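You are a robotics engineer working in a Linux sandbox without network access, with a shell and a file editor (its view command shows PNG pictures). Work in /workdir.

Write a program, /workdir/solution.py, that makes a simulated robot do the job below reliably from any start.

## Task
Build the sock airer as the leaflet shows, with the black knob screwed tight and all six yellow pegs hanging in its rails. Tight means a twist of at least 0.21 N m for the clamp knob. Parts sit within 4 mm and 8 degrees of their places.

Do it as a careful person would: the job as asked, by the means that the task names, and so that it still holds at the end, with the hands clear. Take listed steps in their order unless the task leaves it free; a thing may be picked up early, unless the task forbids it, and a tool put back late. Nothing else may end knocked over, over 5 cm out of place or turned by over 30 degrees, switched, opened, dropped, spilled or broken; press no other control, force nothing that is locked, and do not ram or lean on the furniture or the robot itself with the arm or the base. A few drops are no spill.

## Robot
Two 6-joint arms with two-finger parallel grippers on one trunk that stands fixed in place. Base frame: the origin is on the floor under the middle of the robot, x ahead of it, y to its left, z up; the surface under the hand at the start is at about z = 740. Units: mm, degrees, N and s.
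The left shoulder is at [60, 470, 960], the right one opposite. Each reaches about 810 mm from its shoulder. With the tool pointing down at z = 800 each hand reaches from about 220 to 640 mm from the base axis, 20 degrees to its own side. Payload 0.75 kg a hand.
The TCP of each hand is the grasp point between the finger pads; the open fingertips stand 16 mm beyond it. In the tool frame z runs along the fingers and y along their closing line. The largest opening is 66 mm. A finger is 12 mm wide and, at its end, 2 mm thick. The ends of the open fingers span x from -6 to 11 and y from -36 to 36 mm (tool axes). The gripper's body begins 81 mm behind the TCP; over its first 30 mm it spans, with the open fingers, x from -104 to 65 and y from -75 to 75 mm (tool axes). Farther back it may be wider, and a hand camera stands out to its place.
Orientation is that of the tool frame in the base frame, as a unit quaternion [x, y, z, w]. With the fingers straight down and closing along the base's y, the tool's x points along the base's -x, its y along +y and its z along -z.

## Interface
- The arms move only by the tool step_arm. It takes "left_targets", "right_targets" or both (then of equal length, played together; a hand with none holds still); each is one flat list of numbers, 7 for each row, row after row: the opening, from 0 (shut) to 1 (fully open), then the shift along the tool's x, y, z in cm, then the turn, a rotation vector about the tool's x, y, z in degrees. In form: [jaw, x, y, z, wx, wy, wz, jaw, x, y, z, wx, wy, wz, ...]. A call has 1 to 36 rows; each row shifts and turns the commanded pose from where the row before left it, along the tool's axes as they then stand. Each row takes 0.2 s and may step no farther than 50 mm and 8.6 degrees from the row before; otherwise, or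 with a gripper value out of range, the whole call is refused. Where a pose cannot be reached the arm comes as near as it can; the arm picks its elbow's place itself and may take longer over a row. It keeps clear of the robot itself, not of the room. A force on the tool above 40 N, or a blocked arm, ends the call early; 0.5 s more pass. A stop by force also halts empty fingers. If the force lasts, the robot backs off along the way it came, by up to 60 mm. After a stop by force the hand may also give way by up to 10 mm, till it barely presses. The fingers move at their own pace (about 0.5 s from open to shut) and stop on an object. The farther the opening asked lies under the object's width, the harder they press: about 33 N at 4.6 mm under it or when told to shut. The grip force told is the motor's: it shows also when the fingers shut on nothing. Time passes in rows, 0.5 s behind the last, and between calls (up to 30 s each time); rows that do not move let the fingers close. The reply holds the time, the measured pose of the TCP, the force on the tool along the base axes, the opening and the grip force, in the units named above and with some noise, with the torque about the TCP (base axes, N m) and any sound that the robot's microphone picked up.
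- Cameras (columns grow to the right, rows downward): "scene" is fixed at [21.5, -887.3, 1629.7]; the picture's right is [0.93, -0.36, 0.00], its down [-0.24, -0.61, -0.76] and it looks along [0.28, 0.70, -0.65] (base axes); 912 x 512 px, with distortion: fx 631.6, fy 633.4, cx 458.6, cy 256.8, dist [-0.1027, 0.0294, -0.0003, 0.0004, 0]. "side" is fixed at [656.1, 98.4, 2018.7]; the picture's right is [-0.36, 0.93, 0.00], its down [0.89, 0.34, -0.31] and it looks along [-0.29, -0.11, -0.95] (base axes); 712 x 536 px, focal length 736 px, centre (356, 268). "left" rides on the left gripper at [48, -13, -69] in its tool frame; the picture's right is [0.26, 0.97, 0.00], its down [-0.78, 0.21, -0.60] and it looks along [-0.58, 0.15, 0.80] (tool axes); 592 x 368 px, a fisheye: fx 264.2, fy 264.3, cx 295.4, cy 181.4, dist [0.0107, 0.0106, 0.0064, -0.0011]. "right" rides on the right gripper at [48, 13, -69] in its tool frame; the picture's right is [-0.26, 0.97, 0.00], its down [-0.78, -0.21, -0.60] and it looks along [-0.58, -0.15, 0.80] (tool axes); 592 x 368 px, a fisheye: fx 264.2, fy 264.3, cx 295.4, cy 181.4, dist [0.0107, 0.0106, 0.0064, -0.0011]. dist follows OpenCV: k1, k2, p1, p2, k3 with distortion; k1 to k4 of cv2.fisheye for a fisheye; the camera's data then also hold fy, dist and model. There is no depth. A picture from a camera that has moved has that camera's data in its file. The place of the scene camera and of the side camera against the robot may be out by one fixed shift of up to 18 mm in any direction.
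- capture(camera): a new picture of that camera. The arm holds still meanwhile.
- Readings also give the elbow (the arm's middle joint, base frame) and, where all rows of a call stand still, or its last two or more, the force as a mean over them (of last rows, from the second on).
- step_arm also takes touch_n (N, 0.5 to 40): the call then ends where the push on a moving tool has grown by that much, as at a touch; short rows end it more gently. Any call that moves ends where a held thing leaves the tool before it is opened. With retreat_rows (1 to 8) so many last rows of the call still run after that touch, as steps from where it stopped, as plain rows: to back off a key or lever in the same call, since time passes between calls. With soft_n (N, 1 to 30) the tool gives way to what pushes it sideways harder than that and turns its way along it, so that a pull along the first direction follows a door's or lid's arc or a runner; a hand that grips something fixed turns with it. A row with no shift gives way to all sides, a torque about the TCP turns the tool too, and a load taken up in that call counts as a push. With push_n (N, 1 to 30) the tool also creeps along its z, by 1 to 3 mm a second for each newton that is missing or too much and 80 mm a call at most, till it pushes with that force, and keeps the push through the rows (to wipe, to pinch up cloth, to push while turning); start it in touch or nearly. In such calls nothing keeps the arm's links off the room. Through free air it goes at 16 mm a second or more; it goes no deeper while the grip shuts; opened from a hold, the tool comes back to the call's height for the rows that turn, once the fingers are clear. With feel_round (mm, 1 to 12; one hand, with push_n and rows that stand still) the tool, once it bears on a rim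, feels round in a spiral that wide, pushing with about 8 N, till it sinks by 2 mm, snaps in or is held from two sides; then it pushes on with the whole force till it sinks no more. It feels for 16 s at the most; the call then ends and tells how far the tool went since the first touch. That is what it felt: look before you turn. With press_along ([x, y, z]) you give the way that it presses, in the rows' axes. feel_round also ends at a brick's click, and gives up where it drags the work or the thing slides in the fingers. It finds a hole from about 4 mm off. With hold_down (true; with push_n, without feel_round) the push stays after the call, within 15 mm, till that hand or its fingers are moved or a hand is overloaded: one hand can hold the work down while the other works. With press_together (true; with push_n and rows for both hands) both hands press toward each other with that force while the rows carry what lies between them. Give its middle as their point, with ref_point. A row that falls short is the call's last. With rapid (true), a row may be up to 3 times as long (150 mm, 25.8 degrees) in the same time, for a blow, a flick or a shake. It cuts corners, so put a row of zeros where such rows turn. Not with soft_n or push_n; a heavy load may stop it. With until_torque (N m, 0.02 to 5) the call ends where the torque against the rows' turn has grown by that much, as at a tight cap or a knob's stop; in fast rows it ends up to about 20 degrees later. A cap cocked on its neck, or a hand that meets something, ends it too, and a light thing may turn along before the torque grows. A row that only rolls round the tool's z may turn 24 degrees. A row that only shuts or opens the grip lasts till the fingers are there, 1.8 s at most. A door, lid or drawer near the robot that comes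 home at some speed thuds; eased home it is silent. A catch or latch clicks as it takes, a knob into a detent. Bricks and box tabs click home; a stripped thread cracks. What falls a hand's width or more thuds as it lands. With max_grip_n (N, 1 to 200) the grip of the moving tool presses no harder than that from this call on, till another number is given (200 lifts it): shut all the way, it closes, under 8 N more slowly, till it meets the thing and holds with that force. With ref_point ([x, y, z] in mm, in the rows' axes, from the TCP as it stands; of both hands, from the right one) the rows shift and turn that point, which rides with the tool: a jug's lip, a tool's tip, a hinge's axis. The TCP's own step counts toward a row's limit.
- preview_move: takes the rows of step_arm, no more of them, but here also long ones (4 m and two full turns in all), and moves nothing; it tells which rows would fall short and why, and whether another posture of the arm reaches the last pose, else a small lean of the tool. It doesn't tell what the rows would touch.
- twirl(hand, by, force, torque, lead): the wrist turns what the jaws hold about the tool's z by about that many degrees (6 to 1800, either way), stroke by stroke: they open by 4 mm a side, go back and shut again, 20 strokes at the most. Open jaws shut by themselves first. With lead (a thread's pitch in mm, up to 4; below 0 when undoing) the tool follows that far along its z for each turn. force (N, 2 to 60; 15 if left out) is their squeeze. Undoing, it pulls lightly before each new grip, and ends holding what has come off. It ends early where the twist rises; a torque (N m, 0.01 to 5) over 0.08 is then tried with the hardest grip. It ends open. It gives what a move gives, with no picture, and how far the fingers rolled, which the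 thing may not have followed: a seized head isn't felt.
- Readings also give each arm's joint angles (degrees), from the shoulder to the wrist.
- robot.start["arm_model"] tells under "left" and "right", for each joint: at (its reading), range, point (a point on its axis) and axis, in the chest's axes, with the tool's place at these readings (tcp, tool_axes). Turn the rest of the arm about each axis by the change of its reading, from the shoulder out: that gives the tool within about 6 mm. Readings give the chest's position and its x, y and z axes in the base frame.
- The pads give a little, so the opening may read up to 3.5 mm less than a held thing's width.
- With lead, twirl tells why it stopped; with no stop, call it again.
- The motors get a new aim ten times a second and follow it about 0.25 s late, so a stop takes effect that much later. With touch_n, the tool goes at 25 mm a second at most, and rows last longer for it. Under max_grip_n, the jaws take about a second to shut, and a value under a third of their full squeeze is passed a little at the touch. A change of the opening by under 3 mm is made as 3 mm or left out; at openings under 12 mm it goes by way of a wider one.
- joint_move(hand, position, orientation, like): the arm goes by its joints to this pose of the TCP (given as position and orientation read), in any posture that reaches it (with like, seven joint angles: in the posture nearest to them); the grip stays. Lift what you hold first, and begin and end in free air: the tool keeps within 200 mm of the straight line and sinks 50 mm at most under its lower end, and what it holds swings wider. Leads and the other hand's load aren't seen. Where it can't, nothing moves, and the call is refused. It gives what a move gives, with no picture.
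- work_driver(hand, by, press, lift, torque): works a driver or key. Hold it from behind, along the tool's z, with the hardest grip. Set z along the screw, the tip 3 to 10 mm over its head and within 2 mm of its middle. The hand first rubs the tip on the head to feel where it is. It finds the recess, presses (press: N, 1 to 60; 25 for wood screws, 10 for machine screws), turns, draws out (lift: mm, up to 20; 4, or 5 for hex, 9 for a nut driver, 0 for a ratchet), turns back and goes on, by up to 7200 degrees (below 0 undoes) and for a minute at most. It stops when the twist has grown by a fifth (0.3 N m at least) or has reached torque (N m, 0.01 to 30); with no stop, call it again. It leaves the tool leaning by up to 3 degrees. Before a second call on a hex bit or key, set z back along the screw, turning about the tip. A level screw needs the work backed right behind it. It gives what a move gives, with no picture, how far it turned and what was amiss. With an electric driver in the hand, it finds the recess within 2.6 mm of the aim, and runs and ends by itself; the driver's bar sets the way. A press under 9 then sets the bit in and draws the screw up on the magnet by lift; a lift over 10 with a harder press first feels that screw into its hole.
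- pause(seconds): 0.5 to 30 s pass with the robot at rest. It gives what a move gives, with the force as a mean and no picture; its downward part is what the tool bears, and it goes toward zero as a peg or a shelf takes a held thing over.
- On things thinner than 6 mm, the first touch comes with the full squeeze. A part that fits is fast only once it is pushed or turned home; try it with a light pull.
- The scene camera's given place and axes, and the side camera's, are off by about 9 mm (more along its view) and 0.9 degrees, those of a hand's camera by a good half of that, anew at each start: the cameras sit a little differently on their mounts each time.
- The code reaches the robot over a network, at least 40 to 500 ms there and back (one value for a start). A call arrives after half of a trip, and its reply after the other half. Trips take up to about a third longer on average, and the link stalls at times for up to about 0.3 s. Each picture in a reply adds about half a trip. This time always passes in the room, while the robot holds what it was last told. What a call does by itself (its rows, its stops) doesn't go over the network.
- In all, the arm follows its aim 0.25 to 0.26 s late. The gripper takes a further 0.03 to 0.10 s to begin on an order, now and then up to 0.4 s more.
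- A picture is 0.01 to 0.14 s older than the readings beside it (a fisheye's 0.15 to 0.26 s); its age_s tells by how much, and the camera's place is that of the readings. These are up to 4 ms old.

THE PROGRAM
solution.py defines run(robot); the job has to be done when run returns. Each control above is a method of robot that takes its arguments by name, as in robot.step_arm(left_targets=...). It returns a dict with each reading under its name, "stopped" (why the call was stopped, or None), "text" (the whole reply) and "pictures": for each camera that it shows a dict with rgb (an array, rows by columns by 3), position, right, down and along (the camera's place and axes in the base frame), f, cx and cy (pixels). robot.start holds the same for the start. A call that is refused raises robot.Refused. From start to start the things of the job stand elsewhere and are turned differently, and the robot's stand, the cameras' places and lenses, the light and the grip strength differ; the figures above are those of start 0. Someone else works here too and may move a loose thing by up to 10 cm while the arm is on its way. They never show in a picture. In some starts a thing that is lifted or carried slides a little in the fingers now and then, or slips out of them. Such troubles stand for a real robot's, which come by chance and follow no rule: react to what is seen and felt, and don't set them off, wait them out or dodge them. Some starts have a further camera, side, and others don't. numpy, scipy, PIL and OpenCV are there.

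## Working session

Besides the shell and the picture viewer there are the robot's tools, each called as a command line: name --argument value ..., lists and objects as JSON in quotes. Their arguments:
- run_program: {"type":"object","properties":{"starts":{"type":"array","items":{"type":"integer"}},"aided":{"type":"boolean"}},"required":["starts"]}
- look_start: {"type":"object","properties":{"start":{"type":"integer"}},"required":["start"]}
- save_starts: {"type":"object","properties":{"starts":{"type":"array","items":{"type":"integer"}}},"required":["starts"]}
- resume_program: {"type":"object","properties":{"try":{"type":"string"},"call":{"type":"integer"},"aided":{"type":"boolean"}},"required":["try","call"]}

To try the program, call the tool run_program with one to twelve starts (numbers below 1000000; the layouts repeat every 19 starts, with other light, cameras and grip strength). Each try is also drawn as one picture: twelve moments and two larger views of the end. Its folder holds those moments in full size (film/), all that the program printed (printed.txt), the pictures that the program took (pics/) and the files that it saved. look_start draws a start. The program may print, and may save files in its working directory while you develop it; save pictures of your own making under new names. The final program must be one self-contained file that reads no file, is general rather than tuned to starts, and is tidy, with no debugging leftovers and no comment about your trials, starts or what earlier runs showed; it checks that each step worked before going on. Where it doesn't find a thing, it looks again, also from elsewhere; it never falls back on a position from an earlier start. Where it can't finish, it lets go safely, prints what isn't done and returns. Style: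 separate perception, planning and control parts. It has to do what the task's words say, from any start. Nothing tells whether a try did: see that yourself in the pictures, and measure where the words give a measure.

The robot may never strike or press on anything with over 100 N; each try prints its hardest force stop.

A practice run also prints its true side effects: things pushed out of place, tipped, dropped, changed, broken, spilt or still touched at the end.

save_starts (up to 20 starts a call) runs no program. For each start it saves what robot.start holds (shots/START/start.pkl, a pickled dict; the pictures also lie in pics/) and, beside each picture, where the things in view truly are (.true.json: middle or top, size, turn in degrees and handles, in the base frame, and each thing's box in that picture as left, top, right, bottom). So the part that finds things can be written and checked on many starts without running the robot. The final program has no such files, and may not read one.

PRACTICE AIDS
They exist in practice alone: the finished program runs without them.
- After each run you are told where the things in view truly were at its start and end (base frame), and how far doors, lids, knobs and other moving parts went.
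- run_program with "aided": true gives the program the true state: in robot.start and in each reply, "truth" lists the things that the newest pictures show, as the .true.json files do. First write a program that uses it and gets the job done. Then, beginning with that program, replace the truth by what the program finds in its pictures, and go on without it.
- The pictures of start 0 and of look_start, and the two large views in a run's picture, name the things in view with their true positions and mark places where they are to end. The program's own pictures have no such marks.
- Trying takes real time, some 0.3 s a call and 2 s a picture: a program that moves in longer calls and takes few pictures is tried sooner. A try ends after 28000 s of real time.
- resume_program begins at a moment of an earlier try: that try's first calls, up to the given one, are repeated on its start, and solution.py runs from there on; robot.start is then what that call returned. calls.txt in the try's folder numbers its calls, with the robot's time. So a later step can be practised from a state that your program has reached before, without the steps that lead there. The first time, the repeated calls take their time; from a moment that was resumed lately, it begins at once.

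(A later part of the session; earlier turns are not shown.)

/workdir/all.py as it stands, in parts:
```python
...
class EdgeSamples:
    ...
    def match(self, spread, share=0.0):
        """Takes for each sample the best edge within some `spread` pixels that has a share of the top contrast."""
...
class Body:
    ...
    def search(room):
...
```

```bash
cd /workdir; ls runs/024_start2 | grep -v '^v\|^cp' ; du -sh runs/024_start2; grep -v "checkpoint\|candidates" runs/024_start2/trace.txt | cut -c1-210 | head -150
```

```text
calls.txt
film
film.png
ground1002.pkl
ground1049.pkl
ground1092.pkl
ground1137.pkl
ground1184.pkl
ground1227.pkl
ground1271.pkl
ground235.pkl
ground344.pkl
ground37.pkl
ground605.pkl
ground832.pkl
ground868.pkl
ground913.pkl
ground956.pkl
log.pkl
pics
printed.txt
solution.py
trace.txt
379M	runs/024_start2
  37   86.2    9 still there [] 
  37   86.2   26 stock [] [('base', [470.0, 73.0, 766.0], 86, 1.0), ('hub', [457.0, -57.0, 746.0], 78, 1.0), ('disc', [330.0, 122.0, 745.0], 4, 1.0), ('red rail', [442.0, 185.0, 749.0], 1, 1.0), ('white rail', 
  37   86.2   31 site [469.79  73.18] [336.  60.] 60.00 
  37   86.2   34 relay for knob 6 [345.15   3.68] 9.28 left [396. 354.] 
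  40  123.8   34 look at knob 0.55 [ 0.85 -1.08 -0.07  0.04 -0.   -0.01]  [v001]
  43  128.4   34 gripped knob 30.00 31 [-0.1   0.39  0.37 -0.15  0.3   0.03] 
  46  137.7   34 load knob 0.64 [ 0.86  0.35 -1.47 -0.23  2.66  0.06] 
  46  137.7   34 over place  [v002]
  50  143.2   34 down [ 0.76 -0.92  0.34 -0.37 -0.31 -0.11] 
  53  147.2   35 look at knob 0.51 [ 0.61 -0.46  0.48  0.06 -0.02  0.17]  [v003]
  53  147.2   38 relay for disc 5 [330.32 122.5 ] 10.08 left [324. 318.] 
  56  156.0   38 look at disc 0.72 [ 0.71 -1.14  0.33  0.01 -0.03  0.22]  [v004]
  61  162.2   38 gripped disc 48.80 49.50 [-0.49 -0.58  0.44  0.3  -0.01  0.16] 
  64  169.8   38 load disc 0.72 [-0.39  0.1  -1.3   0.34  1.83 -0.1 ] 
  64  169.8   38 over place  [v005]
  66  173.5   38 down [ 0.9  -0.84  1.1  -0.15 -0.13  0.04] 
  69  177.7   38 look at disc 0.77 [ 0.53 -0.72  0.51 -0.01 -0.    0.09]  [v006]
  69  177.7   39 slide 3.48 left 
  73  188.9   39 look at base 0.70 [-0.27  0.16  0.66  0.12 -0.11 -2.19]  [v007]
  77  194.2   39 gripped base 32.00 32 [ 0.82  0.08 -0.78 -0.16  0.14  0.22] 
  80  211.0   39 slid None [ 3.39 10.87  2.34  1.85 -0.85  0.26] [  9.2 -11.6 -15.7] 
  84  215.7   39 look at base 0.75 [ 0.3  -1.92  0.36  0.09 -0.03  0.97]  [v008]
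  84  215.7   43 relay for peg 12 [289.9  -98.34] 10.49 left [522. 264.] 
  87  224.0   43 look at peg 0.74 [-0.07  2.84  0.08  0.05  0.04 -0.88]  [v009]
  91  229.6   43 gripped peg 19.10 20 [ 1.1  -1.58  0.52  0.04 -0.21  0.13] 
  95  240.2   43 load peg 0.61 [ 1.41 -0.17 -2.45  0.66 -0.69 -0.45] 
  95  240.2   43 over place  [v010]
  97  243.8   43 down [-0.84 -0.59  0.53 -0.19  0.34  0.02] 
 100  247.4   43 look at peg 0.76 [-0.68 -0.24  0.14  0.01  0.02  1.11]  [v011]
 100  247.4   44 relay for peg 10 [ 498.76 -338.81] inf None None 
 100  247.4   45 relay for peg 11 [ 528.39 -123.77] 23.06 right [450.  12.] 
 104  264.2   46 look at peg 0.71 [ 0.33  1.21  0.04 -0.07 -0.02 -0.25]  [v012]
 109  271.3   46 gripped peg 17.20 18 [-1.18 -0.31  0.06 -0.13 -0.19 -0.12] 
 112  278.1   46 load peg 0.49 [ 0.02 -0.58 -4.87  1.46 -0.54 -0.81] 
 112  278.1   46 over place  [v013]
 114  282.0   46 down [-0.63  0.71  1.9   0.19  0.09 -0.03] 
 117  286.4   46 look at peg 0.65 [-0.44 -0.04  0.07 -0.08 -0.01  0.27]  [v014]
 117  286.4   47 relay for peg 11 [ 498.76 -338.81] inf None None 
 117  286.4   49 relay for peg 9 [ 382.54 -244.18] 19.70 right [378. -24.] 
 117  286.4   49 direct post 1 [ 469.19 -208.27] 6.62 right 
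 120  295.9   49 look at post 0.63 [-0.2  -1.97 -0.24  0.01  0.06 -0.64]  [v015]
 123  300.5   49 gripped post 17.20 18 [-0.95  0.    0.4   0.16  0.06  0.12] 
 126  308.8   49 load post 0.73 [-0.29 -0.14 -1.8  -0.76  1.02  0.63] 
 126  308.8   50 watch [-0.96 -0.75 -0.91] ba 0.74/61.2  [v016]
 128  312.6   50 load post 0.74 [ 0.05  0.08 -0.09  0.11  0.07  0.34] 
 128  312.6   50 watch [-1.7  -0.   -1.28] ba 0.77/61.2  [v017]
 128  312.6   50 hover [-0.11 -0.73 -1.16  0.29 -0.11 -0.39] 
 129  314.0   50 sunk [-0.19 -4.38  5.31  3.63  3.77 -0.49] [ 4.1 10.7 12.4] 
 129  314.0   50 corner [ 1. -1.  0.] [-2.39 -2.18  1.31  3.63  3.77 -0.49] 
 130  315.4   50 slid 1.50 [-0.3  -5.41  1.07  3.1   3.96 -0.06] [ 0.3 -3.2  6.9] 
 131  316.6   50 slid 3 [ 0.61 -7.15  0.78  2.91  4.21  0.32] [ -5.7 -14.2   3.8] 
 132  317.8   50 slid 4.50 [ 3.39 -8.81 -2.4   2.79  4.32  0.69] [1.5 4.1 5.8] 
 133  318.8   50 slid 6 [ 3.37 -9.05 -2.69  2.79  4.47  0.68] [ -4.4 -15.2   0.9] 
 134  318.8   50 load post 0.73 [-0.12 -0.   -0.49  0.58  4.56 -0.5 ] 
 134  318.8   50 watch [-0.69 -0.35 -0.33] ba 0.74/61.1  [v018]
 134  318.8   50 seen [ 0.91  2.43 -2.31  7.43  5.34  0.74] 
 137  329.7   50 load post 0.67 [-0.17  0.    0.08  0.01 -0.42  0.66] 
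 137  329.7   50 watch [-0.35 -0.31 -0.58] ba 0.81/61.0  [v019]
 137  329.7   50 seen [  0.55   1.3  -16.93   0.19  -0.22  -0.51] 
 137  329.7   50 RESULT post 1 0 True right [64. 33. 73. -2. 46.  6.] 
 138  331.9   50 lowered [-0.28 -1.38  0.69 -0.35  0.04 -0.19] [0.6 2.6 6.3] 
 142  336.7   50 watch [ 0.12 -0.55 -0.49] ba 0.75/61.0  [v020]
 142  336.7   50 SEATED post -0.13 0.58  [v021]
 142  336.7   51 relay for peg 11 [ 498.76 -338.81] 21.98 right [432. 120.] 
 145  346.8   51 look at peg 0.71 [-0.99  2.01  0.23  0.03  0.19  0.51]  [v022]
 148  351.4   51 gripped peg 18.70 20 [-0.05 -0.73 -0.3  -0.2   0.24  0.06] 
 151  361.3   51 load peg 0.70 [-0.46 -0.27 -0.49 -0.63  1.42 -1.26] 
 151  361.3   51 over place  [v023]
 155  366.3   51 down [ 1.28  1.6   0.76  0.18 -0.37  0.19] 
 158  372.2   52 look at peg 0.75 [-0.39  0.21  0.07 -0.02 -0.11  3.21]  [v024]
 158  372.2   54 relay for peg 9 [ 382.54 -244.18] 20.20 right [360. -42.] 
 158  372.2   54 direct hub 2 [457.19 -56.91] inf left 
 158  372.2   55 relay for hub 2 [457.19 -56.91] 13.84 right [ 576. -294.] 
 161  381.1   55 look at hub 0.76 [-0.14 -0.33  0.09 -0.01 -0.   -0.49]  [v025]
 166  387.8   55 gripped hub 53.40 54 [-1.69  0.9   0.49  0.13 -0.05 -0.16] 
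 169  394.7   55 load hub 0.71 [-0.72 -0.05 -0.44 -0.04  0.15 -0.34] 
 169  394.7   55 over place  [v026]
 173  399.9   55 down [ 2.14 -1.16  1.54 -0.26 -0.44 -0.06] 
 176  404.3   55 look at hub 0.73 [-0.28 -0.43  0.87 -0.01 -0.07  0.08]  [v027]
 176  404.3   58 relay for peg 9 [ 382.54 -244.18] 20.20 right [360. -42.] 
 176  404.3   58 direct hub 2 [ 578.26 -293.21] 6.63 right 
 179  413.9   58 look at hub 0.77 [ 0.1  -0.65  0.39 -0.04 -0.01 -0.28]  [v028]
 182  419.2   58 gripped hub 53.00 54 [ 0.15 -0.67 -0.24  0.13  0.29 -0.2 ] 
 184  428.6   58 says step_arm ['heard: thud', 'stopped in row 27 (right hand): the held thing left the tool; the commanded pose is now the measured one'] 
 185  429.3   58 says joint_move ['stopped (right hand): the held thing left the tool; the commanded pose is now the measured one'] 
 185  429.3   58 TROUBLE the hub has slipped out of the fingers ['    unhindered(arm.follow(path[1:], 22 if arm.load else 36, learn=False))', '  File "solution.py", line 1621, in follow', '  File "solution.py",
 221  518.9   61 still there [('red rail', np.float64(0.63)), ('white rail', np.float64(0.65)), ('peg block', np.float64(0.7)), ('post block', np.float64(0.72)), ('peg', np.float64(0.62)), ('peg', np.float64(0.
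 221  518.9   71 stock ['peg'] [('red rail', [442.0, 189.0, 749.0], 1, 1.0), ('white rail', [454.0, 302.0, 749.0], -144, 1.0), ('peg', [554.0, -40.0, 772.0], 9, 1.0), ('peg', [382.0, -245.0, 772.0], 127, 1.0), 
 235  577.2   84 stock ['peg'] [('red rail', [442.0, 188.0, 749.0], 1, 1.0), ('white rail', [454.0, 302.0, 749.0], -144, 1.0), ('peg', [554.0, -39.0, 772.0], 6, 1.0), ('peg', [382.0, -245.0, 772.0], 127, 1.0), 
 235  577.2   87 relay for peg 9 [ 382.39 -244.56] 20.23 right [360. -42.] 
 235  577.2   87 direct hub 2 [469.46 101.34] 4.27 left 
 239  605.8   87 look at hub 0.82 [-0.54 -0.2   0.2   0.03 -0.01 -0.39]  [v029]
 244  612.3   87 gripped hub 53.00 54 [-0.17  0.96  1.24  0.    0.09 -0.03] 
 247  620.4   87 load hub 0.68 [-0.2   0.1  -0.84 -0.03 -0.14 -0.46] 
 247  620.4   87 watch [-2.1  -0.1  -1.49] ba 0.82/61.0 po 0.58/61.4  [v030]
 249  624.6   87 load hub 0.71 [-0.05  0.02  0.18  0.09 -0.03 -0.03] 
 249  624.6   87 watch [-0.96 -0.2  -1.66] ba 0.54/60.9 po 0.65/61.3  [v031]
 249  624.6   87 hover [-1.11  1.82  0.56 -0.52 -0.66 -0.1 ] 
 251  627.0   87 load hub 0.71 [ 0.01  0.02 -0.03  0.05  0.06 -0.01] 
 251  627.0   88 watch [-1.28 -0.01 -0.87] ba 0.53/60.7 po 0.63/61.1  [v032]
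 251  627.0   88 hover [-1.85  1.19  0.66 -0.07 -0.15  0.64] 
 252  629.0   88 hover [-0.73 -0.55  0.58 -0.1   0.01 -0.08] 
 253  630.8   88 hover [ 0.39 -0.16 -2.27 -0.01  0.12 -0.13] 
 254  632.4   88 sunk [ 1.25  0.15  1.68  0.17  0.21 -0.26] [ 0.7 -1.8  3.9] 
 255  632.4   88 load hub 0.71 [ 0.02  0.1  -0.11  0.21 -0.05 -0.01] 
 255  632.4   88 watch [-0.44 -0.34 -1.21] ba 0.58/60.7 po 0.66/61.0  [v033]
 255  632.4   88 seen [ 2.07  0.79 -4.98  0.34  0.09 -0.17] 
 257  633.9   88 load hub 0.73 [ 0.    0.04 -0.05  0.24 -0.06 -0.01] 
 257  633.9   88 watch [-0.6  -0.18 -1.37] ba 0.60/60.5 po 0.65/60.9  [v034]
 257  633.9   88 seen [  0.34  -0.92 -10.72   0.4    0.45   0.04] 
 257  633.9   88 RESULT hub 2 0 True left [-56.  21.  80.  -0.  71. -28.] 
 258  637.9   88 lowered [-0.64  0.66  2.59  0.12  0.58 -0.28] [ 1.7 -2.3 12.8] 
 262  642.5   88 watch [-1.05 -0.13 -1.52] ba 0.64/60.4 po 0.66/60.8  [v035]
 262  642.5   88 SEATED hub 2.23 0.82  [v036]
 262  642.5   91 relay for peg 9 [ 382.39 -244.56] 20.18 right [450.  84.] 
 262  642.5   91 direct white rail 3 [453.55 302.07] 3.45 left 
 265  654.7   91 look at white rail 0.77 [ 0.21  0.4   0.74  0.01 -0.08 -0.19]  [v037]
 269  660.1   91 gripped white rail 24.20 25 [ 0.62  0.97 -0.04 -0.29  0.21 -0.16] 
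 273  670.9   91 load white rail 0.78 [-0.54  0.06 -1.06 -0.08  0.01  0.09] 
 273  670.9   91 watch [-0.2  -1.44  0.11] ba 0.60/60.4 po 0.67/61.0 hu 0.77/61.0  [v038]
 275  675.4   91 load white rail 0.79 [-0.03  0.02  0.08 -0.15 -0.11  0.01] 
 275  675.4   91 watch [-0.36 -1.22 -0.13] ba 0.70/60.4 hu 0.45/61.2  [v039]
 275  675.4   91 hover [ 1.25 -1.2  -0.61  0.34 -0.33 -0.27] 
 277  677.4   91 load white rail 0.78 [-0.03  0.02  0.04 -0.07  0.01 -0.01] 
 277  677.4   91 watch [-0.5  -0.83 -0.19] ba 0.72/60.4 hu 0.63/61.4  [v040]
 277  677.4   91 hover [-0.27 -0.03 -0.87 -0.09 -0.21 -0.04] 
 278  679.3   91 sunk [-0.87  0.29  0.25 -0.07 -0.22 -0.12] [ 0.9 -1.4  3.3] 
 279  679.3   92 load white rail 0.80 [-0.06  0.    0.09 -0.   -0.06 -0.03] 
 279  679.3   92 watch [-0.34 -0.53 -0.13] ba 0.65/60.4 hu 0.65/61.1  [v041]
 279  679.3   92 seen [-1.02  0.21 -6.9   0.11 -0.23  0.13] 
 281  680.7   92 load white rail 0.77 [ 0.05  0.   -0.09 -0.02  0.14 -0.08] 
 281  680.7   92 watch [-0.4 -0.5  0. ] ba 0.58/60.4 hu 0.82/61.0  [v042]
 281  680.7   92 seen [  0.02  -0.44 -12.92   0.52   0.25   0.56] 
 281  680.7   92 RESULT white rail 3 0 True left [ -50.   22.   79.   -4.   79. -112.] 
 282  683.7   92 lowered [-1.43 -1.62  0.45 -0.    0.04  0.  ] [ 5.  -3.6 12.3] 
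 286  688.3   92 watch [-0.37 -0.32  0.5 ] ba 0.66/60.4 po 0.42/60.4 hu 0.68/60.5  [v043]
 286  688.3   92 SEATED white rail 0.03 0.79  [v044]
 286  688.3   95 relay for peg 9 [ 382.39 -244.56] 20.18 right [450.  84.] 
 286  688.3   95 direct red rail 4 [441.62 188.25] 10.33 left 
 286  688.3   96 relay for red rail 4 [441.62 188.25] 13.07 left [396. 264.] 
 289  699.5   96 look at red rail 0.81 [-2.17  0.18  0.67  0.    0.04  0.09]  [v045]
 292  704.3   96 gripped red rail 24.20 25 [ 0.43 -0.45  1.05 -0.19  0.29 -0.05] 
 296  720.3   97 load red rail 0.77 [-0.36  0.06 -0.48  0.17  0.05  0.08] 
 296  720.3   97 watch [-0.05 -0.45  0.11] po 0.48/60.4  [v046]
 298  723.4   97 load red rail 0.82 [ 0.12 -0.01 -0.32  0.12 -0.32  0.09] 
 298  723.4   97 watch [-0.  0.  0.]  [v047]
 298  723.4   97 TROUBLE the airer is not where it was ['    ~~~~~^^^^^^^^^^^^^^^^^^^^^^^^^^^^^^^^^^^^^^^^^^^^^^^^^^^^^^^^^^^^^^^^^^^', '    watch_tower(arm, world)', '  File "solution.py", line 1846, in watch_
 303  745.0   98 load red rail 0.80 [ 0.06  0.01  0.81 -0.04  3.11  0.04] 
 303  745.0   98 over place  [v048]
 305  748.4   98 down [-0.06 -0.92  1.26 -0.38 -0.12 -0.05] 
```

View /workdir/runs/024_start2/film.png

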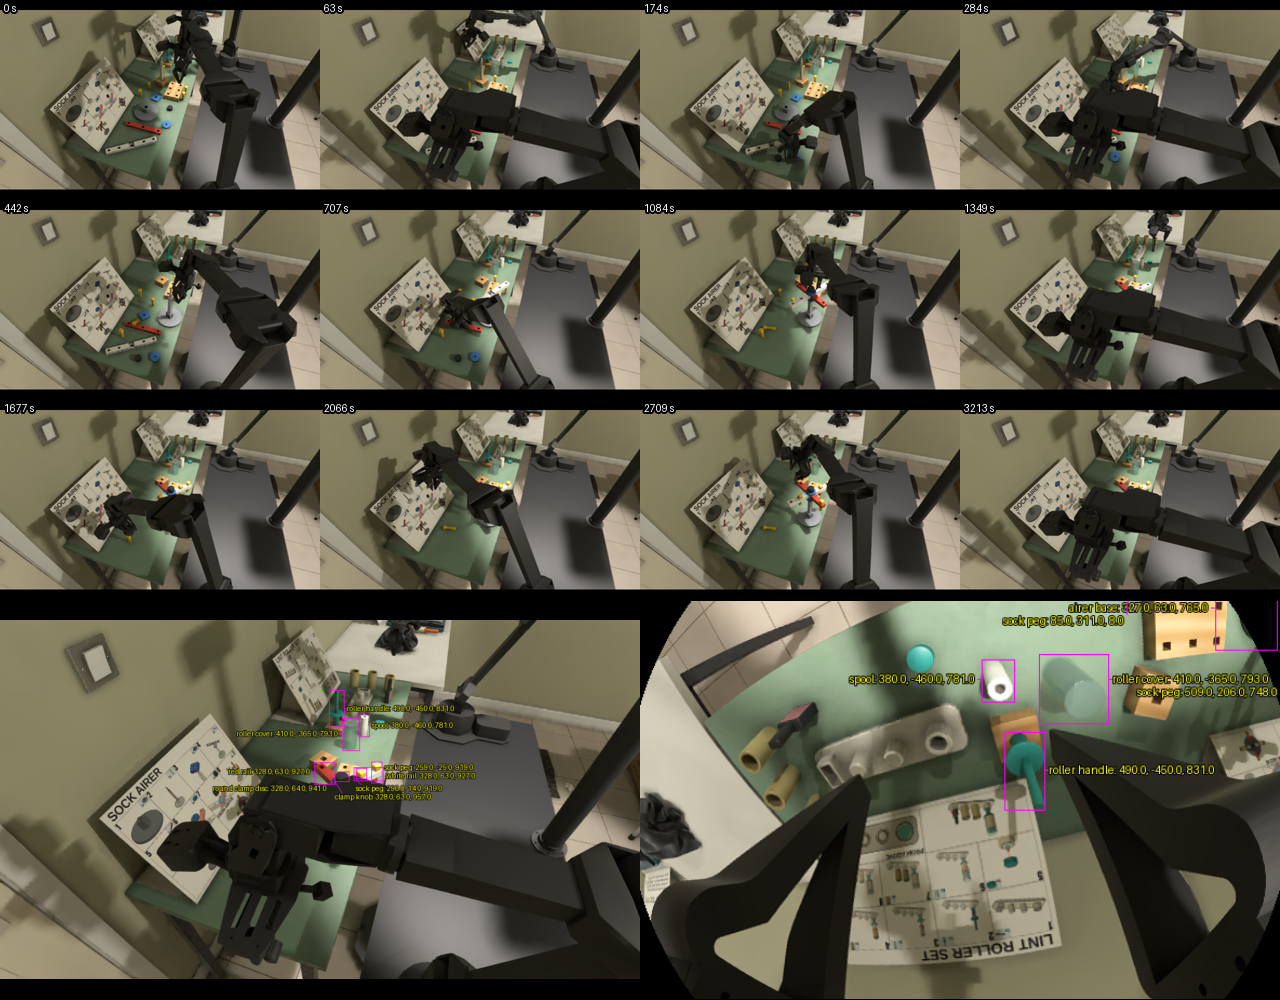

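```bash
cd /workdir; cat > dev/tr.py <<'E'
import sys,re,glob
# tr.py run from to [regex] [width]
run=sys.argv[1];a=int(sys.argv[2]) if len(sys.argv)>2 else 0;b=int(sys.argv[3]) if len(sys.argv)>3 else 10**9
pat=sys.argv[4] if len(sys.argv)>4 and sys.argv[4] else None;w=int(sys.argv[5]) if len(sys.argv)>5 else 150
for f in sorted(glob.glob(f'/workdir/runs/{run}/trace.txt')):
    if '*' in run: print('==',f.split('/')[-2])
    for l in open(f):
        m=re.match(r'\s*(\d+)\s+(\S+)\s+\d+ (.*)',l)
        if not m or not a<=int(m[1])<=b: continue
        t=re.sub(r'np\.float64\((.*?)\)',r'\1',m[3]);t=re.sub(r'\s+',' ',t).replace('[ ','[').strip()
        if (re.search(pat,t) if pat else not re.match('checkpoint|candidates|over place|down',t)): print(m[1],t[:w])
E
python dev/tr.py 024_start2 305 840 'RESULT|SEATED|TROUBLE|RETHINK|says|stroke|tighten|KNOB|direct|gripped|free|over knob' 120
```

```text
344 direct red rail 4 [397.99 263.63] 3.42 left
351 gripped red rail 24.20 25 [0.77 0.25 0. -0.17 0.06 -0.35]
364 RESULT red rail 4 0 True left [-58. 20. 84. -3. 76. -30.]
369 SEATED red rail -0.30 0.84 [v057]
369 direct disc 5 [323.24 318.52] 3.42 left
372 RETHINK the disc lies differently
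372 direct disc 5 [323.64 317.2 ] 3.38 left
378 gripped disc 48.40 49.50 [1.6 1.31 0.14 -0.27 0.36 0.15]
392 RESULT disc 5 0 True left [-55. 22. 78. -6. 73. 18.]
397 SEATED disc 0.72 0.77 [v066]
397 direct knob 6 [395.6 353.93] 3.50 left
404 gripped knob 30.80 31 [1.53 0.47 -0.67 -0.1 0.47 0.18]
415 RESULT knob 6 0 True left [-55. 19. 82. -4. 69. 3.]
418 SEATED knob 7.58 0.51 [v073]
423 over knob [-0.92 -0.37 -0.06 0.07 0.19 0.05]
428 stroke None 30.80 149.59 [0.14 0.08 0.06] [-1.33 0.62 0.15]
432 stroke None 29.60 149.50 [0.22 0.24 0.04] [-1.69 0.12 0.04]
436 stroke None 30.00 149.49 [0.15 0.17 0.07] [-1.45 0.2 -0.07]
440 stroke None 30.80 149.59 [0.31 0.29 0.02] [-1.11 0.33 -0.28]
444 stroke None 30.00 149.39 [0.13 0.18 0.03] [-1.43 -0.14 -0.59]
448 stroke None 30.00 149.30 [0.26 0.2 0.01] [-1.67 -0.3 0.07]
452 stroke None 30.80 149.59 [-0.08 -0.02 0.04] [-1.22 0.53 -0.36]
456 says step_arm ['stopped in row 7 (left hand): the torque grew by the amount asked; the commanded pose is now the measure
457 stroke stopped in row 7 (left hand): the torque grew by the amount asked; the commanded pose is now the measured one 30.
461 tighten -58.01 0.21 0.04
462 tighten -55.20 0.31 0.04
463 tighten -52.50 0.29 0.04
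464 tighten -48.99 0.27 0.04
465 tighten -46.60 0.39 0.04
468 KNOB 0.35 0.31 0.63
468 direct peg 12 [522.19 266.79] 3.26 left
474 gripped peg 17.20 18 [-0.39 -0.37 -2.5 0.07 -0.34 0.05]
488 RESULT peg 12 0 False left [-61. 16. 81. -2. 88. -28.]
501 RESULT peg 12 1 False left [-57. 4. 98. -7. 67. -28.]
513 RESULT peg 12 2 False left [-69. 1. 107. 19. 55. -44.]
527 RESULT peg 12 3 False left [-89. -1. 138. 94. 58. -117.]
540 RESULT peg 12 4 False left [-77. -6. 133. 85. 36. -114.]
553 RESULT peg 12 5 True left [-83. -2. 138. 96. 49. -136.]
556 says step_arm ['heard: thud, thud']
558 SEATED peg 7.91 0.32 [v103]
558 TROUBLE the peg is not in its seat [' ~~~~~~~~~^^^^^^', ' insert(arm, self.world, move.goal)', ' File "solution.py", lin
605 direct peg 7 [285.51 -158.8 ] 3.77 right
613 gripped peg 17.20 18 [1.26 -0.44 -0.46 -0.09 -0.04 0.39]
627 RESULT peg 7 0 False right [68. 26. 66. -5. 84. 18.]
640 RESULT peg 7 1 True right [66. 18. 82. -2. 66. 17.]
645 SEATED peg -0.04 0.76 [v115]
645 direct peg 8 [553.17 -40.35] 8.43 right
652 gripped peg 17.20 18 [-0.31 -0.73 -0.4 -0.14 0.07 -0.03]
665 RESULT peg 8 0 True right [68. 16. 89. -14. 44. 26.]
670 SEATED peg -0.08 0.51 [v122]
670 direct peg 9 [381.68 -245.33] 13.45 right
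676 gripped peg 17.20 18 [-2.07 1.48 -0.89 0.02 -0.4 -0.08]
690 RESULT peg 9 0 True right [65. 38. 55. -11. 50. 18.]
696 SEATED peg -0.24 0.78 [v130]
696 direct peg 10 [447.91 10.3 ] 19.94 left
703 gripped peg 17.20 18 [-0.22 -0.45 0.59 0.06 0.33 0.16]
711 direct peg 12 [469.18 284.35] 3.21 left
719 gripped peg 17.20 18 [-0.35 -0.4 1.95 -0.25 -0.14 -0.3 ]
736 RESULT peg 12 0 False left [-63. 5. 94. 1. 73. -33.]
748 RESULT peg 12 1 False left [-62. 4. 96. 0. 70. -31.]
758 RESULT peg 12 2 False left [-64. 11. 87. 3. 80. -32.]
768 RESULT peg 12 3 False left [-57. 4. 98. -7. 68. -23.]
777 RESULT peg 12 4 True left [-63. -1. 108. 6. 54. -30.]
782 SEATED peg 0.66 0.76 [v155]
782 direct peg 10 [509.87 210.66] inf left
782 free peg [] []
782 TROUBLE no way to take the peg [' ~~~~~~~~~~~~~^^^^^^', ' self.free(move.thing, lambda others: taking_costs(models, move
832 direct peg 10 [509.69 209.57] inf left
832 free peg [] []
832 TROUBLE no way to take the peg [' ~~~~~~~~~~~~~^^^^^^', ' self.free(move.thing, lambda others: taking_costs(models, move
```

```bash
cd /workdir; python dev/tr.py 024_start2 468 560 '' 130 | head -90
```

```text
468 watch [0.04 -0.83 2.12] ba 0.35/60.5 hu 0.12/60.2 wh 0.10/59.6 re 0.19/149.1 di 0.72/59.8 kn 0.57/59.8 [v076]
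468 KNOB 0.35 0.31 0.63
468 direct peg 12 [522.19 266.79] 3.26 left
471 look at peg 0.66 [0.33 0.49 -0.15 -0.04 -0.03 -0.91] [v077]
474 gripped peg 17.20 18 [-0.39 -0.37 -2.5 0.07 -0.34 0.05]
477 load peg 0.67 [0.21 -0.11 -1.25 0.16 0.2 -0.14]
477 watch [1.3 -0.26 0.31] ba 0.67/60.4 wh 0.25/59.5 re 0.30/147.8 di 0.52/59.2 kn 0.66/59.2 [v078]
479 load peg 0.68 [0.19 -0.01 -0.36 0.03 -0. -0.05]
479 watch [1.28 -0.28 0.24] ba 0.83/60.4 wh 0.14/58.8 re 0.25/146.5 di 0.63/58.4 kn 0.68/58.4 [v079]
479 hover [0.42 2.78 0.2 0.02 -0.06 1.14]
481 load peg 0.68 [-0.03 -0. 0.08 -0.12 -0.05 -0.01]
481 watch [1.28 -0.17 0.69] ba 0.81/60.3 wh 0.08/59.3 re 0.36/146.8 di 0.61/58.8 kn 0.65/58.8 [v080]
481 hover [-0.81 -1.19 0.01 -0.16 0.23 -0.52]
482 hover [0.91 -0.13 0.38 0.19 0.04 -0.21]
483 sunk [1.28 2.86 3.55 -4.42 -4.89 -0.32] [2.1 -5.8 15.6]
483 corner [-1. 1. 0.] [3.48 0.66 -0.45 -4.42 -4.89 -0.32]
484 slid 1.50 [-0.39 2.02 -1.1 -4.14 -4.41 -0.23] [-3.6 5.2 9.7]
485 slid 3 [-1.97 2.74 -1.49 -3.99 -4.13 -0.31] [-3.6 7.2 9. ]
486 slid 4.50 [-4.15 4.15 -1.96 -3.81 -3.85 -0.33] [-2.7 6.9 9.4]
487 slid 6 [-5.74 6.08 -2.28 -3.55 -3.52 -0.41] [-3.6 6.1 9.7]
488 load peg 0.72 [0.31 0.39 -2.02 -0.92 10.96 0.24]
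488 watch [1.48 0.39 0.56] ba 0.79/60.3 re 0.35/147.0 di 0.52/58.9 kn 0.61/58.9 [v081]
488 seen [2.09 2.19 3.14 -3.85 -15.54 -0.55]
488 RESULT peg 12 0 False left [-61. 16. 81. -2. 88. -28.]
490 load peg 0.75 [0.17 -0.19 -0.39 -0.2 0.11 0.1 ]
490 watch [1.34 -0.18 0.94] ba 0.76/60.3 re 0.35/148.1 di 0.33/59.6 kn 0.30/59.6 [v082]
492 load peg 0.70 [-0.13 -0.04 0.33 -0.23 -0.04 -0.06]
492 watch [1.65 0.46 0.09] ba 0.70/60.3 wh 0.17/59.5 re 0.33/147.7 di 0.17/59.2 kn 0.38/59.2 [v083]
492 hover [-1.74 0.95 1.37 -0.56 -0.09 0.6 ]
494 load peg 0.69 [-0.01 -0.04 0.03 -0.17 -0.02 -0.06]
494 watch [0.97 0.54 0.4 ] ba 0.65/60.3 wh 0.20/59.6 re 0.31/147.6 di 0.27/59.2 kn 0.36/59.2 [v084]
494 hover [-2.01 -0.37 0.02 -0.35 -0.1 0.16]
495 hover [0.46 -0.65 -0.24 -0.14 -0.26 0.18]
496 sunk [-2.77 3.02 6.77 5.45 -4.21 0.11] [3.7 -4.6 17.1]
496 corner [-1. -1. -0.] [-0.57 5.22 2.77 5.45 -4.21 0.11]
497 slid 1.50 [-2.24 3.79 1.88 5.61 -4.55 0.76] [-4.4 5.7 8.8]
498 slid 3 [-2.96 1.74 -0.52 5.78 -5.12 1.62] [-3.5 3.4 7.5]
499 slid 4.50 [-5.82 0.31 -0.75 6.11 -5.38 2.44] [-3.5 4.1 7. ]
500 slid 6 [-6.8 -0.63 -0.78 6.39 -5.74 3.22] [-4.4 3.6 6.1]
501 load peg 0.72 [0.66 -0.43 -3.97 0.73 15.15 -0.85]
501 watch [1.16 0.15 1.09] ba 0.62/60.3 wh 0.18/60.7 re 0.25/148.0 di 0.55/59.8 kn 0.53/59.8 [v085]
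501 seen [8.59 1.54 5.35 7.15 -20.52 2.26]
501 RESULT peg 12 1 False left [-57. 4. 98. -7. 67. -28.]
503 load peg 0.73 [0.05 0.01 -0.1 0.14 0.53 -0.28]
503 watch [1.77 0.83 0.87] ba 0.67/60.3 wh 0.13/59.8 re 0.25/148.0 di 0.30/59.5 kn 0.38/59.5 [v086]
505 load peg 0.69 [-0.15 -0.03 0.07 -0.08 0.35 -0.04]
505 watch [0.67 0.52 0.38] ba 0.53/60.1 hu 0.05/59.1 wh 0.21/58.7 re 0.32/147.6 kn 0.17/58.8 [v087]
505 hover [-2.19 1.52 0.79 -0.14 -0.86 0.66]
507 load peg 0.70 [0.15 -0.1 -0.29 -0.07 -0.1 0.04]
507 watch [0.61 0.66 1.06] ba 0.54/59.8 hu 0.10/58.8 wh 0.23/58.3 re 0.35/147.6 kn 0.23/58.5 [v088]
507 hover [-0.13 0.52 0.39 -0.09 -0. -0.04]
508 sunk [-3.62 2.01 7.37 -5.08 -3.67 -0.36] [1.9 -1.9 13.5]
508 corner [-1. 1. 0.] [-1.42 -0.19 3.37 -5.08 -3.67 -0.36]
509 slid 1.50 [-4.12 2.2 -1.95 -5.54 -3.54 -0.86] [0.2 4.2 8.4]
510 slid 3 [-6.13 3.32 -4.24 -5.87 -3.24 -1.34] [-0.5 7.5 4.9]
511 slid 4.50 [-6.56 3.7 -4.42 -6.15 -3.05 -1.56] [0.9 2.8 7. ]
512 slid 6 [-8.79 4.52 -4.23 -6.29 -2.49 -1.99] [0.6 5.4 6.7]
513 load peg 0.71 [-0.24 0.4 -4.29 -0.5 24.72 1.51]
513 watch [0.71 -0.09 1.72] ba 0.64/59.4 po 0.28/58.1 hu 0.23/58.3 wh 0.21/58.8 re 0.38/146.0 kn 0.17/58.1 [v089]
513 seen [11.43 6.76 6.33 -7.92 -27.66 -0.34]
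513 RESULT peg 12 2 False left [-69. 1. 107. 19. 55. -44.]
515 load peg 0.69 [0.54 0.02 0.3 -0.1 0.91 0.01]
515 watch [1.04 0.5 2.07] ba 0.61/59.4 po 0.47/55.7 hu 0.09/56.0 wh 0.27/55.7 re 0.33/143.8 kn 0.14/55.8 [v090]
518 load peg 0.71 [0.79 -0.32 0.87 -0.19 1.2 0.26]
518 watch [1.5 0.35 1.28] hu 0.04/55.1 wh 0.28/55.0 re 0.08/142.5 di 0.11/55.0 kn 0.50/55.0 [v091]
518 hover [-1.43 5.3 0.51 -0.04 -1.36 0.88]
520 load peg 0.65 [-0.28 -0.09 0.13 0.1 1.66 0.27]
520 watch [1.89 0.76 1.96] wh 0.30/55.0 re 0.23/144.3 di 0.12/55.8 kn 0.51/55.8 [v092]
520 hover [0.25 -3.56 -0.74 -0.3 -1.65 -2.25]
521 hover [0.5 -0.1 -0.84 -0.1 -0.25 0.09]
522 sunk [-1.49 0.76 8.32 -5.06 6.04 -0.32] [-0.3 -0.9 14. ]
522 corner [1. 1. 0.] [-3.69 -1.44 4.32 -5.06 6.04 -0.32]
523 slid 1.50 [-4.01 -0.1 4.74 -7.32 7.26 -0.6 ] [2.3 10.9 12.7]
524 slid 3 [-3.07 1.21 4.54 -11.06 9.29 -0.72] [1. 9.1 14.3]
525 slid 4.50 [-1.41 2.77 4.16 -15.3 11.31 -0.91] [2.2 9. 12.4]
526 slid 6 [2.11 5.74 3.42 -19.47 13.19 -1.41] [2.1 7.7 11.5]
527 load peg 0.55 [5.56 0.34 -0.53 -0.43 17.74 0.97]
527 watch [2.62 -2.44 1.76] hu 0.03/56.4 wh 0.37/54.6 re 0.30/145.8 di 0.29/56.2 kn 0.51/56.2 [v093]
527 seen [18.13 2.27 -0.48 -19.89 -4.92 -0.93]
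527 RESULT peg 12 3 False left [-89. -1. 138. 94. 58. -117.]
529 load peg 0.69 [-5.83 0.36 0.05 -0.2 -11.5 1.53]
529 watch [3.9 -0.41 1.3 ] hu 0.02/58.6 wh 0.60/57.8 di 0.38/58.4 kn 0.67/58.4 [v094]
531 load peg 0.81 [-0.04 -0.18 0.24 0.29 1.8 0.21]
531 watch [1.52 1.35 1.77] hu 0.01/59.4 wh 0.34/58.9 di 0.15/59.2 kn 0.59/59.2 [v095]
531 hover [0.19 -2.07 1.69 -0.34 -2.15 -0.91]
533 load peg 0.80 [0.02 -0.02 0.28 0.1 0.99 -0. ]
533 watch [1.69 1.5 1.71] hu 0.04/59.2 wh 0.35/58.9 re 0.18/148.4 di 0.14/59.1 kn 0.60/59.1 [v096]
533 hover [1.12 2.02 -0.65 0.18 -0.97 0.18]
534 hover [-0.4 -0.79 0.46 -0.11 -0.07 -0.18]
535 sunk [-2.54 0.67 6.75 -4.92 -4.03 -0.68] [1.7 -0.1 10.3]
```

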